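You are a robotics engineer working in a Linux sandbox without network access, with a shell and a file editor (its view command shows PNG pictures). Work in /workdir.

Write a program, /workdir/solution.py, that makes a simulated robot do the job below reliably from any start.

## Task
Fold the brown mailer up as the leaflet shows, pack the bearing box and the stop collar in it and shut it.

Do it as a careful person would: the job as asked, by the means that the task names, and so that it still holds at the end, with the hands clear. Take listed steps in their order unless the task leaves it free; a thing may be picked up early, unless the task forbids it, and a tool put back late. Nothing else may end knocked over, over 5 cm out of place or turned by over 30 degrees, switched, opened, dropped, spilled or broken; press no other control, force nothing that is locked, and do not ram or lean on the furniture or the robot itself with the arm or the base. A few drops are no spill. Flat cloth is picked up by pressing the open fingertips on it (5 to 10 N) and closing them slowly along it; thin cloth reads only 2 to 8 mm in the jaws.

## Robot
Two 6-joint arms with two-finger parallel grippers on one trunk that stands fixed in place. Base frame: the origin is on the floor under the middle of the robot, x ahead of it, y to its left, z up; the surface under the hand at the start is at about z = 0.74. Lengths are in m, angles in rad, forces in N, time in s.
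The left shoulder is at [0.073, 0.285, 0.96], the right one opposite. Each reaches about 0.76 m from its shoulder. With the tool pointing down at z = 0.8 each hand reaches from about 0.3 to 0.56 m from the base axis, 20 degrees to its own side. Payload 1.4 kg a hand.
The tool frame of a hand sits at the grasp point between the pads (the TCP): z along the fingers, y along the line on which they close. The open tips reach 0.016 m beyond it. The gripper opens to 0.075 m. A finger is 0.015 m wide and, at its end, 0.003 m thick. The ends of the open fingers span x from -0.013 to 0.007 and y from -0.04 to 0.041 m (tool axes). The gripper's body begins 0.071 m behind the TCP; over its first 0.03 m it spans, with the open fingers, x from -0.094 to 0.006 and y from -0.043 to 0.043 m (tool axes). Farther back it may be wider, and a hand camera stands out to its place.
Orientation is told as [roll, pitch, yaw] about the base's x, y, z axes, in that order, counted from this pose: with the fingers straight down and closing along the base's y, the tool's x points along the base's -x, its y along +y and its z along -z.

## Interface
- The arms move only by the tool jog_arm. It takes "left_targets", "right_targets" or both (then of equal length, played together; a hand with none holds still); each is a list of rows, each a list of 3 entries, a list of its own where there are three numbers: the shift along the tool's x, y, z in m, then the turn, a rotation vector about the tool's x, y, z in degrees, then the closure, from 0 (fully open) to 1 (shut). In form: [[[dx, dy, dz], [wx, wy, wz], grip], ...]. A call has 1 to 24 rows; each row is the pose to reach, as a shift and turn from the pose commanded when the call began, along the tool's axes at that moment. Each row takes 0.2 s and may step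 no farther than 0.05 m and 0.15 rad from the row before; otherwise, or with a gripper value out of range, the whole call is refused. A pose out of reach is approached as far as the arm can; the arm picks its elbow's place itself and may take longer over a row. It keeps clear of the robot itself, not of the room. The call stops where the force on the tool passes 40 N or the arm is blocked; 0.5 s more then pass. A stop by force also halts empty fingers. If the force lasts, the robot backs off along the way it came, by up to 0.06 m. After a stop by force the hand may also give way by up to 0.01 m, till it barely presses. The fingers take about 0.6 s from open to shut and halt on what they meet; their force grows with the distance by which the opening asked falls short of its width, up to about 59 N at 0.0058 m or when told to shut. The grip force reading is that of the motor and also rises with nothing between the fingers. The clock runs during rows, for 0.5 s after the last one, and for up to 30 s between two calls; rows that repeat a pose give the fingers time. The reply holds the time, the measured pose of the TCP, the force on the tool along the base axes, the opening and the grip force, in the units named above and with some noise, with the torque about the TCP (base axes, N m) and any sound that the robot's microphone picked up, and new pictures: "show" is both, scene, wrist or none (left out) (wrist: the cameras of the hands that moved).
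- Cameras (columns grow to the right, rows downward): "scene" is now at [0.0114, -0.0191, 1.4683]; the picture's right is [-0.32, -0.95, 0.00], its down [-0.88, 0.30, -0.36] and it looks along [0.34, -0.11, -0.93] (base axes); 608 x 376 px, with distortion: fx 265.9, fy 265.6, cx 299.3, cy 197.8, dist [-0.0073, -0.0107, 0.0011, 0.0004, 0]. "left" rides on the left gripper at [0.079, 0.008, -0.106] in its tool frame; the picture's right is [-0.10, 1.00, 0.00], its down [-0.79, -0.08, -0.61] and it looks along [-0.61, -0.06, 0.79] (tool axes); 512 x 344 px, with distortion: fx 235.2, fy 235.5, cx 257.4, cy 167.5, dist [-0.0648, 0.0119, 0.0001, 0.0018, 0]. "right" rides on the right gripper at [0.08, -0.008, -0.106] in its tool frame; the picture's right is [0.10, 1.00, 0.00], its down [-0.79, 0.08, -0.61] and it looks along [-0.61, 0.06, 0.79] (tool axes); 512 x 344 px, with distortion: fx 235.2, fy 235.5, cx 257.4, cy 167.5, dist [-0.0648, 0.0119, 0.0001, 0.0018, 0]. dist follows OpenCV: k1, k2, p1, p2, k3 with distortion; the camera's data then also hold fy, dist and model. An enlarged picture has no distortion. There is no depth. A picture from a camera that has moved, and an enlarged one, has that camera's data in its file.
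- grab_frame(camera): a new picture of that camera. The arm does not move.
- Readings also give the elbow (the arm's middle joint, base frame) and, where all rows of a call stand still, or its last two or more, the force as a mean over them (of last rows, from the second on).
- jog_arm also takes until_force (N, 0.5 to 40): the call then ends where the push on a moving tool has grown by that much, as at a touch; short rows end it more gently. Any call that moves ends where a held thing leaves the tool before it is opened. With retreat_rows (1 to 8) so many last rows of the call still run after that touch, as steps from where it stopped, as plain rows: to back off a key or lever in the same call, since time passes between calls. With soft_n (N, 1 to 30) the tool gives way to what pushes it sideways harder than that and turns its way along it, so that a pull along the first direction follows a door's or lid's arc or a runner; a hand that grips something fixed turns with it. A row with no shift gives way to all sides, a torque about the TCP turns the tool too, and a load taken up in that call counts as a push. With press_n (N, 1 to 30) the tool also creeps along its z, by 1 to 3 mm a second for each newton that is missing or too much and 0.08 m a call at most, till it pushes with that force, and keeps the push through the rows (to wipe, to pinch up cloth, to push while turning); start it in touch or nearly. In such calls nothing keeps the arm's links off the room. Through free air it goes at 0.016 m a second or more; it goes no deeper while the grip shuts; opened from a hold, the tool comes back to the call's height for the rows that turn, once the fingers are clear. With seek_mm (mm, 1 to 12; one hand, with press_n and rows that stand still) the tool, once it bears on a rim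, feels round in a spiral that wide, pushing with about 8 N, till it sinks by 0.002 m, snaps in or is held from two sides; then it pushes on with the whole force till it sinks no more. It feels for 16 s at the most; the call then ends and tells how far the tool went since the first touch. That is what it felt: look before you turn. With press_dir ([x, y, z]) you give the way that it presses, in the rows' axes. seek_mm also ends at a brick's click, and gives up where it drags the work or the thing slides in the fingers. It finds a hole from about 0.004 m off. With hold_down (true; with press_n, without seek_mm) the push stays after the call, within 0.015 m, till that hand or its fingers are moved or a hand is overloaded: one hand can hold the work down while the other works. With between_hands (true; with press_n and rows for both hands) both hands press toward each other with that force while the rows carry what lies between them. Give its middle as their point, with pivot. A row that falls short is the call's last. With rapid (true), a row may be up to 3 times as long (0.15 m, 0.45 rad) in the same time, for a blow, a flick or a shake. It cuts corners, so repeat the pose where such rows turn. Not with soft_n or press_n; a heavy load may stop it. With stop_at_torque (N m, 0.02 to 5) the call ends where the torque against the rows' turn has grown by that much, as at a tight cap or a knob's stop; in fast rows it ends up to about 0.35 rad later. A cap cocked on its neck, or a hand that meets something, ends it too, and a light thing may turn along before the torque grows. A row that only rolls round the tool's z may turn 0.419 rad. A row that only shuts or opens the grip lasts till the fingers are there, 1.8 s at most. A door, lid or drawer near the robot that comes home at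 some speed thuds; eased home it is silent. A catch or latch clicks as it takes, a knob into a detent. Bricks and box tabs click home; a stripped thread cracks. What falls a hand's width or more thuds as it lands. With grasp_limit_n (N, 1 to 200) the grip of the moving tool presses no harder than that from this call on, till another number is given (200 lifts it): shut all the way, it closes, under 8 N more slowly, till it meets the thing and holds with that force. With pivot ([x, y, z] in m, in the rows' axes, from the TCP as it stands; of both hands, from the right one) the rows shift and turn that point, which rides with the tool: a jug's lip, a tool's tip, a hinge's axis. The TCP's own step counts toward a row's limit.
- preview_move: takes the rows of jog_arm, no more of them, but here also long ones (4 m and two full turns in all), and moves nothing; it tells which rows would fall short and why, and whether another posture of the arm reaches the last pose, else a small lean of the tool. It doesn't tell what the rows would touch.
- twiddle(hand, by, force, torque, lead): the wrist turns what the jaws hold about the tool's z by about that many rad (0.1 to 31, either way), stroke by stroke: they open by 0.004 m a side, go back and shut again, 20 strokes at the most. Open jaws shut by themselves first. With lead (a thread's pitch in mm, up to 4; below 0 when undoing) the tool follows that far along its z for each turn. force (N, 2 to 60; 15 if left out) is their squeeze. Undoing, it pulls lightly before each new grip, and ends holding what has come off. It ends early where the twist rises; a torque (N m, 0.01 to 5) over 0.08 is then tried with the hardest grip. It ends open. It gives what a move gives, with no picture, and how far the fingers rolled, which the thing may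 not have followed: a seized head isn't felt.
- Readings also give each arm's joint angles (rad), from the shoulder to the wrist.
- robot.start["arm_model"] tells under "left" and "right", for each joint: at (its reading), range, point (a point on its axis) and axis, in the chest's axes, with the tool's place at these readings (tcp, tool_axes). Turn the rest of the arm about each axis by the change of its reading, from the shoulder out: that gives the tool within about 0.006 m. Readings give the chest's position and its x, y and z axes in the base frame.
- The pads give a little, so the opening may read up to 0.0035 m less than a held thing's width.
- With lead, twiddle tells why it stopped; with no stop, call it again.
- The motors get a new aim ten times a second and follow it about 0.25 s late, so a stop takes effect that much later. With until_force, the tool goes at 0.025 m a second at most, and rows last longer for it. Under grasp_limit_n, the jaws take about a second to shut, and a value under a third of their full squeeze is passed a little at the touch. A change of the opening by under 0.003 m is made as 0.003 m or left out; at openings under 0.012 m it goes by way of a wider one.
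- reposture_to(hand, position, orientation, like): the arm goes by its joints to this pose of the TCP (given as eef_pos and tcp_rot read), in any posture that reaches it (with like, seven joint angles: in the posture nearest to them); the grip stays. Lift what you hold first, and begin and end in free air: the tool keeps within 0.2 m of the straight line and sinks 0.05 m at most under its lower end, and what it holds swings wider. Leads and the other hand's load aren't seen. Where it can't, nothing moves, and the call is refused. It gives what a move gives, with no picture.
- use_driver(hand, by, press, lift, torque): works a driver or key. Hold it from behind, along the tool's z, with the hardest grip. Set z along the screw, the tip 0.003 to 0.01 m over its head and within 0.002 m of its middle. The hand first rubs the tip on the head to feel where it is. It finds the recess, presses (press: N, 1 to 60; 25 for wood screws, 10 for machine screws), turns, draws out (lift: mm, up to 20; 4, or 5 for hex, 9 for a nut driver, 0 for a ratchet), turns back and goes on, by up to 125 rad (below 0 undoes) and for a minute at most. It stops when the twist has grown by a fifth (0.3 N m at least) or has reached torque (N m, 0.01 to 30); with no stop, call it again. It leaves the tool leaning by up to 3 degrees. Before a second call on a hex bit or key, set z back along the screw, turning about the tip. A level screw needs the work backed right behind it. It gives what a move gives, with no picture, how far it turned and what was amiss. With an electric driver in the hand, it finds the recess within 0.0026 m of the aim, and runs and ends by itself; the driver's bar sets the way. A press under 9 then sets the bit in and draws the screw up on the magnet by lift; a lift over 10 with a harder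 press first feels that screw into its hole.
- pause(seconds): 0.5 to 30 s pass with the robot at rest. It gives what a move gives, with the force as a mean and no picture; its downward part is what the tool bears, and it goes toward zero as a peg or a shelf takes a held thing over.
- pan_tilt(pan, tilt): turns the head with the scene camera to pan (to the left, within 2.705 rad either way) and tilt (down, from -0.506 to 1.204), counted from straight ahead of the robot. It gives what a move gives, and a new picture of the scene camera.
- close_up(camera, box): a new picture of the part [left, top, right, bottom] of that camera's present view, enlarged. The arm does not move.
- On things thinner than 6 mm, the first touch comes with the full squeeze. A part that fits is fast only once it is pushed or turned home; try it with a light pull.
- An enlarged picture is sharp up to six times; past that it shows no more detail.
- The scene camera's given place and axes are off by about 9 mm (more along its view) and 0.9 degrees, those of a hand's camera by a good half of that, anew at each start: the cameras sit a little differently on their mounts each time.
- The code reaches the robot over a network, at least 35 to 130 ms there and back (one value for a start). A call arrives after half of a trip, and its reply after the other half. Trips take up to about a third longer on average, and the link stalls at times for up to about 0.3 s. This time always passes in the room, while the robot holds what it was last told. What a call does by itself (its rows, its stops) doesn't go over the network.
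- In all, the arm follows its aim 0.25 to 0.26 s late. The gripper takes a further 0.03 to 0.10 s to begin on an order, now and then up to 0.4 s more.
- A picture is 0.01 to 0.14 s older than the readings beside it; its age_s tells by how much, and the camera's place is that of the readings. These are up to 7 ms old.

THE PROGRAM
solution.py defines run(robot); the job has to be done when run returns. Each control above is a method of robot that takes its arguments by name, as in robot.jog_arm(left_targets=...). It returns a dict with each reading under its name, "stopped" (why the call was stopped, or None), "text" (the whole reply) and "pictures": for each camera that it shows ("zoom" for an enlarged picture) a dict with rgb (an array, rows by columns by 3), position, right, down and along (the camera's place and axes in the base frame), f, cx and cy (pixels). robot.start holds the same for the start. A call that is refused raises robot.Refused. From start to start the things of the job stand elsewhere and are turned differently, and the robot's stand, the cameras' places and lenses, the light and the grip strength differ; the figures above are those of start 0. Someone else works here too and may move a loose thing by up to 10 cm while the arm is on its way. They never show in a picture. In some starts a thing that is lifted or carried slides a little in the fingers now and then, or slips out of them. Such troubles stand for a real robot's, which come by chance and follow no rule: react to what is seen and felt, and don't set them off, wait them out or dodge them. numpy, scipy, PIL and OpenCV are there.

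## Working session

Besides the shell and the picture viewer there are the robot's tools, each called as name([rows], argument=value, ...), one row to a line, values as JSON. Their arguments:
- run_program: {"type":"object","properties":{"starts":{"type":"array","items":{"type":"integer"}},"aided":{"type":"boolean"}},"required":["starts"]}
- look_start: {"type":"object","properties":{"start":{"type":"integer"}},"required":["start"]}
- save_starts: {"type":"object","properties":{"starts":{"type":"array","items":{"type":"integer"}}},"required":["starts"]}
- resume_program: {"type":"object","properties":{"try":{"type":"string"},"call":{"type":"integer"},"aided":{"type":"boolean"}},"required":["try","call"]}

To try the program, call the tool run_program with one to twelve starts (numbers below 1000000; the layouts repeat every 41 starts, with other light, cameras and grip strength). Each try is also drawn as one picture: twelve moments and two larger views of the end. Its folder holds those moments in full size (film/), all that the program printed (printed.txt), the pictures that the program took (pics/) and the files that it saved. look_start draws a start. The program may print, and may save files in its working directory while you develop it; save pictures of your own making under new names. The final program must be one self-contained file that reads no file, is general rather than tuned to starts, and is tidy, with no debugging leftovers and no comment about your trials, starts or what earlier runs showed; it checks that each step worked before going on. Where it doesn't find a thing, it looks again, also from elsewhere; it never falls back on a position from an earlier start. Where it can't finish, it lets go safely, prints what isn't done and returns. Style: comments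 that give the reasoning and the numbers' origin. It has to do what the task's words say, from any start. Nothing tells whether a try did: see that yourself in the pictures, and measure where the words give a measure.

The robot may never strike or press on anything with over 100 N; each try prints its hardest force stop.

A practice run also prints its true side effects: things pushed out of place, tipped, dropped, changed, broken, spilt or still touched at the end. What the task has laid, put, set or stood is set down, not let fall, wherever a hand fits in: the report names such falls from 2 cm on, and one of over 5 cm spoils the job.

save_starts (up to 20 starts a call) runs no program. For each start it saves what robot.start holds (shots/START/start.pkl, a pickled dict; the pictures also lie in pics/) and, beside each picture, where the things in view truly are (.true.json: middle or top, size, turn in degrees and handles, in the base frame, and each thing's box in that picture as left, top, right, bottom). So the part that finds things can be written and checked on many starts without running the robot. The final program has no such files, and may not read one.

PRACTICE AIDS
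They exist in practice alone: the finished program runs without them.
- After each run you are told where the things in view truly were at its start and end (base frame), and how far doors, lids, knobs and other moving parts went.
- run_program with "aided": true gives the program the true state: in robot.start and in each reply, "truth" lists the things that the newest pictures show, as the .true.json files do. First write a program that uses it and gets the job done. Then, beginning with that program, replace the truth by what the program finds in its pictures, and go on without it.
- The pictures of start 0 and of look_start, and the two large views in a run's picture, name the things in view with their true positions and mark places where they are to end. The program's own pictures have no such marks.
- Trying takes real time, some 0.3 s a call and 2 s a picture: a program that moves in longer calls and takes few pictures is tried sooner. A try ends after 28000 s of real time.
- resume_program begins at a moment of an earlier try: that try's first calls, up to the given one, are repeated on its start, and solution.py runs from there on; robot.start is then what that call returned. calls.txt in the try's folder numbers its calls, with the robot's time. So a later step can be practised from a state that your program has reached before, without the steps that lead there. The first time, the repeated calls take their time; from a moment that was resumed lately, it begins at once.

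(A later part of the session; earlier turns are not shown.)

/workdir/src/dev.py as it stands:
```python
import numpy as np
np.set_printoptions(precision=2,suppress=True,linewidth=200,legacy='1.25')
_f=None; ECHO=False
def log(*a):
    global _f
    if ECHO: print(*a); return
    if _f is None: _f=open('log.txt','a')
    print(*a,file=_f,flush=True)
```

```bash
cd /workdir; ls; wc -l src/*
```

```text
__pycache__
benches.pkl
chk.py
dry.py
ex.py
kin.py
lib.py
log.txt
maps.py
model.py
mont.py
p1.py
p2.py
p3.py
p4.py
p5.py
p6.py
pics
plan.py
q1.py
q2.py
q3.py
q4.py
r2
replay.py
rr
runs
shots
solution.py
src
start0
states.py
surv
t1.py
t_cal.py
t_cal2.py
t_cal3.py
t_col.py
t_find.py
t_fing.py
t_item.py
t_or.py
v
vv
      0 src/__pycache__
    102 src/a_geom.py
    125 src/b_arm.py
     89 src/c_mailer.py
    230 src/d_vision.py
      8 src/dev.py
    114 src/e_bench.py
     97 src/e_calib.py
    252 src/f_rig.py
    232 src/g_job.py
    229 src/h_fold.py
    154 src/i_shut.py
   1632 total
```

```bash
cd /workdir; cat src/a_geom.py src/b_arm.py src/c_mailer.py
```

```text
from dev import log  #DEV
from functools import lru_cache

import cv2
import numpy as np
from scipy.optimize import least_squares
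from scipy.spatial.transform import Rotation

TABLE = 740.0                       # height of the bench top in the base frame
SIDE = {'left': 1, 'right': -1}     # sign of each shoulder's y in the base frame
OTHER = {'left': 'right', 'right': 'left'}
UP = np.array([0.0, 0.0, 1.0])


class Failed(Exception):
    """A step did not work out and cannot be repeated with any hope."""


class Missed(Exception):
    """A move went otherwise than planned; the step may be tried again after a look."""


# ---------------------------------------------------------------- geometry

def vec(*v):
    return np.array(v, float)


def unit(v):
    return np.asarray(v, float) / np.linalg.norm(v)


def sin(deg):
    return np.sin(np.radians(deg))


def cos(deg):
    return np.cos(np.radians(deg))


def angle(y, x):
    return np.degrees(np.arctan2(y, x))


def wrap(deg):
    return (deg + 180) % 360 - 180


def turn(axis, deg):
    """Rotation about axis 0, 1 or 2."""
    i, j = (axis + 1) % 3, (axis + 2) % 3
    R = np.eye(3)
    R[i, i] = R[j, j] = cos(deg)
    R[j, i] = sin(deg)
    R[i, j] = -R[j, i]
    return R


def rot(v):
    return Rotation.from_rotvec(v, degrees=True).as_matrix()


def rotvec(R):
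    return Rotation.from_matrix(R).as_rotvec(degrees=True)


def pose(R=np.eye(3), p=(0, 0, 0)):
    T = np.eye(4)
    T[:3, :3], T[:3, 3] = R, p
    return T


def inverse(T):
    return pose(T[:3, :3].T, -T[:3, :3].T @ T[:3, 3])


def apply(T, points):
    """Points taken through a pose, or through each of many poses."""
    points = np.asarray(points, float)
    return points @ np.swapaxes(T[..., :3, :3], -1, -2) + (T[..., None, :3, 3] if points.ndim > 1 else T[..., :3, 3])


def nudge(v):
    """Pose of a small shift v[:3] and turn v[3:6]."""
    return pose(rot(v[3:6]), v[:3])


def as_nudge(T):
    return np.r_[T[:3, 3], rotvec(T[:3, :3])]


def on_table(place):
    """Pose of a thing that lies on the bench at place = (x, y, yaw), or of many."""
    x, y, yaw = np.moveaxis(np.asarray(place, float), -1, 0)
    T = np.tile(pose(p=TABLE * UP), x.shape + (1, 1))
    T[..., 0, 0] = T[..., 1, 1] = cos(yaw)
    T[..., 1, 0], T[..., 0, 1], T[..., 0, 3], T[..., 1, 3] = sin(yaw), -sin(yaw), x, y
    return T


def block(xs, ys, zs):
    return np.array([(x, y, z) for x in xs for y in ys for z in zs], float)
from a_geom import *  #DEV


# ---------------------------------------------------------------- the arms

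# Link lengths and joint ranges are those of robot.start["arm_model"].
JOINT_AXES = (2, 1, 1, 1, 0, 2)
LINKS = np.array([(20, 0, 0), (0, 0, 264), (-60, 0, 245), (0, 0, 74), (0, 0, 0), (44, 0, 166.3)])
JOINT_LOW = vec(-148, -88, 2, -88, -88, -118)
JOINT_HIGH = vec(148, 118, 175, 88, 88, 118)
TOOL_DOWN = np.diag([-1.0, 1.0, -1.0])     # roll, pitch and yaw count from here
OPENING = 75.0
TIP = 16.0                                 # the fingertips lie this far beyond the TCP

# Give of the joints in rad per N m, measured by pressing on the bench: the motors'
# springs, which the readings show, and the gears behind them, which they do not.
MOTOR_GIVE = 1 / vec(80, 80, 80, 10, 10, 10)
GEAR_GIVE = vec(0.0005, 0.0005, 0.002, 0.01, 0.015, 0.02)

# What is calibrated for an arm, with its usual value and spread: six joint zeros,
# shift and tilt of the shoulder, shift and tilt of the hand camera on its mount.
ARM_USUAL = np.r_[np.zeros(6), 0, 0, -4, 0, -1.1, 0, np.zeros(6)]
ARM_SPREAD = vec(1.2, 1.2, 1.7, 2.3, 1.7, 1.5, 9, 4, 5, 0.3, 0.6, 0.3, 4, 4, 4, 0.4, 0.4, 0.4)


class Arm:
    """Kinematics of one arm, and the link between its readings and its true pose."""

    def __init__(self, name):
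        self.name = name
        self.shoulder = vec(60, 300 * SIDE[name], 960)
        self.errors = ARM_USUAL.copy()

    def joints(self, reply):
        """The six real joints out of the seven that are read, the same way round on both arms."""
        j, s = np.degrees(reply[self.name + '_joint angles']), -SIDE[self.name]
        return vec(s * j[0], j[1], j[3], j[4], s * (j[5] - 90), s * j[6])

    def chain(self, q):
        """Tool pose, and a point on each joint's axis with that axis."""
        p, R, points, axes = self.shoulder, np.eye(3), [], []
        for axis, joint, link in zip(JOINT_AXES, q, LINKS):
            points.append(p)
            axes.append(R[:, axis])
            R = R @ turn(axis, joint)
            p = p + R @ link
        return pose(R, p), np.array(points), np.array(axes)

    def solve(self, T):
        """Joint angles for tool poses (one or many), and the degrees left to the nearest limit."""
        R = T[..., :3, :3]
        x, y, z = np.moveaxis(T[..., :3, 3] - R @ LINKS[5] - self.shoulder, -1, 0)
        swing = angle(y, x)
        c, s = cos(swing)[..., None], sin(swing)[..., None]
        ahead, aside = c * R[..., 0, :] + s * R[..., 1, :], c * R[..., 1, :] - s * R[..., 0, :]
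        pitch = angle(ahead[..., 2], R[..., 2, 2]) % 360
        out = np.hypot(x, y) - LINKS[0, 0] - LINKS[3, 2] * sin(pitch)
        up = z - LINKS[3, 2] * cos(pitch)
        a, b = LINKS[1, 2], np.linalg.norm(LINKS[2])
        stretch = (out ** 2 + up ** 2 - a ** 2 - b ** 2) / (2 * a * b)
        bend = np.degrees(np.arccos(np.clip(stretch, -1, 1)))
        lean = angle(out, up) - angle(b * sin(bend), a + b * cos(bend))
        elbow = bend + angle(-LINKS[2, 0], LINKS[2, 2])
        q = np.stack([swing, lean, elbow, wrap(pitch - lean - elbow),
                      np.degrees(np.arcsin(np.clip(-aside[..., 2], -1, 1))), angle(aside[..., 0], aside[..., 1])], -1)
        straight = bend - 15 - 100 * np.maximum(abs(stretch) - 1, 0)    # a straight elbow is a limit too
        return q, np.minimum(np.minimum(q - JOINT_LOW, JOINT_HIGH - q).min(-1), straight)

    def mounting(self, errors):
        return pose(p=self.shoulder) @ nudge(errors[6:12]) @ pose(p=-self.shoulder)

    def torques(self, q, point, force):
        _, points, axes = self.chain(q)
        return np.cross(axes, point - points) @ force / 1000

    def true_pose(self, q, errors=None, load=None, at=TIP * UP):
        """Where the tool truly is at the readings q, with the force load on its point at."""
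        errors = self.errors if errors is None else errors
        if load is not None:
            q = q + np.degrees(GEAR_GIVE * self.torques(q, apply(self.chain(q)[0], at), load))
        return self.mounting(errors) @ self.chain(q + errors[:6])[0]

    def margin(self, T):
        q, left = self.solve(inverse(self.mounting(self.errors)) @ T)
        q = q - self.errors[:6]
        return np.minimum(left, np.minimum(q - JOINT_LOW, JOINT_HIGH - q).min(-1))

    def aim(self, T, point=None, force=None):
        """The pose to command so that the tool truly stands at T and pushes with force at point."""
        q = self.solve(inverse(self.mounting(self.errors)) @ T)[0]
        if force is not None:
            q = q + np.degrees((MOTOR_GIVE + GEAR_GIVE) * self.torques(q, point, force))
        return self.chain(q - self.errors[:6])[0]

    def solids(self, q, width):
        """Hand and links as convex point sets in the base frame, a little oversize."""
        T, points, _ = self.chain(q + self.errors[:6])
        parts = [apply(T, part) for part in hand_solids(width)]
        for a, b, r in ((1, 2, 55), (2, 3, 50), (3, 4, 42)):
            cube = block((-r, r), (-r, r), (-r, r))
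            parts.append(np.vstack([points[a] + cube, points[b] + cube]))
        return [apply(self.mounting(self.errors), part) for part in parts]


def hand_solids(width):
    """Fingers, rail, body and camera in tool axes, measured in pictures of the hand."""
    parts = []
    for s in (1, -1):
        # sections of a finger: height, its back edge and its thickness; the front edge is straight
        cuts = [block((back, 6), (s * width / 2, s * (width / 2 + thick)), (z,))
                for z, back, thick in ((16, -6, 2.5), (0, -21, 5.5), (-14, -32, 7.5), (-50, -62, 26), (-64, -94, 26))]
        parts += [np.vstack(pair) for pair in zip(cuts, cuts[1:])]
    return parts + [block((-94, 6), (-46, 46), (-87, -62)), block((-74, -14), (-30, 30), (-190, -87)),
                    block((-14, 70), (-12, 12), (-133, -113)), block((62, 100), (-25, 25), (-135, -95))]


@lru_cache
def hand_points(width):
    """Corners of the hand's parts and of the wrist, and points between them, for clearance tests."""
    solids = hand_solids(width)
    parts = [solids[3], *solids[7:], block((-42, 42), (-42, 42), (-42, 42)) - LINKS[5]]
    return np.unique(np.vstack([((part[:, None] + part[None]) / 2).reshape(-1, 3) for part in parts]), axis=0)


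SHELF = block((-200, 168), (-450, 450), (895, 922))     # the plate that carries the arms
from b_arm import *  #DEV


# ---------------------------------------------------------------- the mailer

def arc(x, y, radius, start, end, count):
    return [(x + radius * cos(a), y + radius * sin(a)) for a in np.linspace(start, end, count)]


def mirrored(half):
    return half + [(-x, y) for x, y in half[::-1]]


# The die cut, measured in enlarged pictures of the flat blank. The mailer frame has its
# origin under the middle of the base, x to the right, y toward the lid and z up.
CARD = 3.0
WALL_Y = 56.5       # creases of the front and back wall
WALL = 63.0         # height of all walls
EAR_X, EAR = 90.0, 51.0
SIDE_X = 93.3       # crease of an outer side wall
INNER_X, INNER = 163.0, 60.0
LID_Y, WING_X, TUCK_Y = 119.5, 82.0, 229.2


def cut_panels():
    """name: (parent, point on its crease, direction in which it lies from there, outline)"""
    panels = {
        'base': (None, (0, 0), (0, 0), mirrored([(SIDE_X, -WALL_Y), (SIDE_X, WALL_Y)])),
        'front': ('base', (0, -WALL_Y), (0, -1),
                  mirrored([(EAR_X, -WALL_Y), (EAR_X, -119)] + arc(0, -119, 11, 0, 75, 4))),
        'back': ('base', (0, WALL_Y), (0, 1), mirrored([(EAR_X, WALL_Y), (EAR_X, LID_Y)])),
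        'lid': ('back', (0, LID_Y), (0, 1), mirrored([(WING_X, LID_Y), (WING_X, TUCK_Y)])),
        'tuck': ('lid', (0, TUCK_Y), (0, 1), mirrored([(76.5, TUCK_Y)] + arc(56.5, 266, 20, 0, 90, 5)))}
    ear = [(90, 59.5), (137, 59.5), (141, 63), (141, 103), (117, 116.5), (90, 117.5)]
    inner = [(163, 53.5), (223, 50.5), (223, 40), (226, 38), (226, 20), (223, 18)]
    for s, side in ((1, 'right '), (-1, 'left ')):
        for name, parent, x, outline in (
                ('back ear', 'back', EAR_X, ear),
                ('front ear', 'front', EAR_X, [(x, -y) for x, y in ear]),
                ('outer', 'base', SIDE_X, [(93.3, -57.5), (156.3, -57.5), (156.3, 57.5), (93.3, 57.5)]),
                ('top', side + 'outer', SIDE_X + WALL, [(156.3, -57.5), (163, -57.5), (163, 57.5), (156.3, 57.5)]),
                ('inner', side + 'top', INNER_X, inner + [(x, -y) for x, y in inner[::-1]]),
                ('wing', 'lid', WING_X, [(82, 123), (90, 123), (106, 130), (122, 144), (131, 157), (134.5, 168),
                                         (134.5, 205), (82, 222.5)])):
            panels[side + name] = (parent, (s * x, 0), (s, 0), [(s * x, y) for x, y in outline])
    return panels


PANELS = cut_panels()


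def panel_poses(angles):
    """For each panel, the pose that takes its flat outline to the mailer frame.

    The creases lie in the middle of the card, which is z = 0 of the flat outline."""
    poses = {}
    for name, (parent, crease, way, _) in PANELS.items():
        if parent is None:
            poses[name] = pose(p=CARD / 2 * UP)
            continue
        fold, crease = angles.get(name, 0), vec(*crease, 0)
        R = turn(1, -fold * way[0]) if way[0] else turn(0, fold * way[1])
        poses[name] = poses[parent] @ pose(R, crease - R @ crease)
    return poses


def edge_samples(outline, step=7):
    """Points along an outline, with the outward normal at each."""
    corners = np.array(outline, float)
    following = np.roll(corners, -1, 0)
    hand = np.sign(np.sum(corners[:, 0] * following[:, 1] - corners[:, 1] * following[:, 0]))
    points, normals = [], []
    for a, b in zip(corners, following):
        count = int(round(np.linalg.norm(b - a) / step))
        along = unit(b - a)
        points += [(*(a + (b - a) * (i + 0.5) / count), 0) for i in range(count)]
        normals += [(hand * along[1], -hand * along[0], 0)] * count
    return np.array(points), np.array(normals)


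def dense_outline(outline, step=25):
    """The outline in short pieces, which stay straight enough under a lens's distortion."""
    corners = [vec(x, y, 0) for x, y in outline]
    return np.vstack([np.linspace(a, b, int(np.linalg.norm(b - a) / step) + 1, endpoint=False)
                      for a, b in zip(corners, corners[1:] + corners[:1])])


EDGES = {name: edge_samples(panel[3]) for name, panel in PANELS.items()}
RINGS = {name: dense_outline(panel[3]) for name, panel in PANELS.items()}
```

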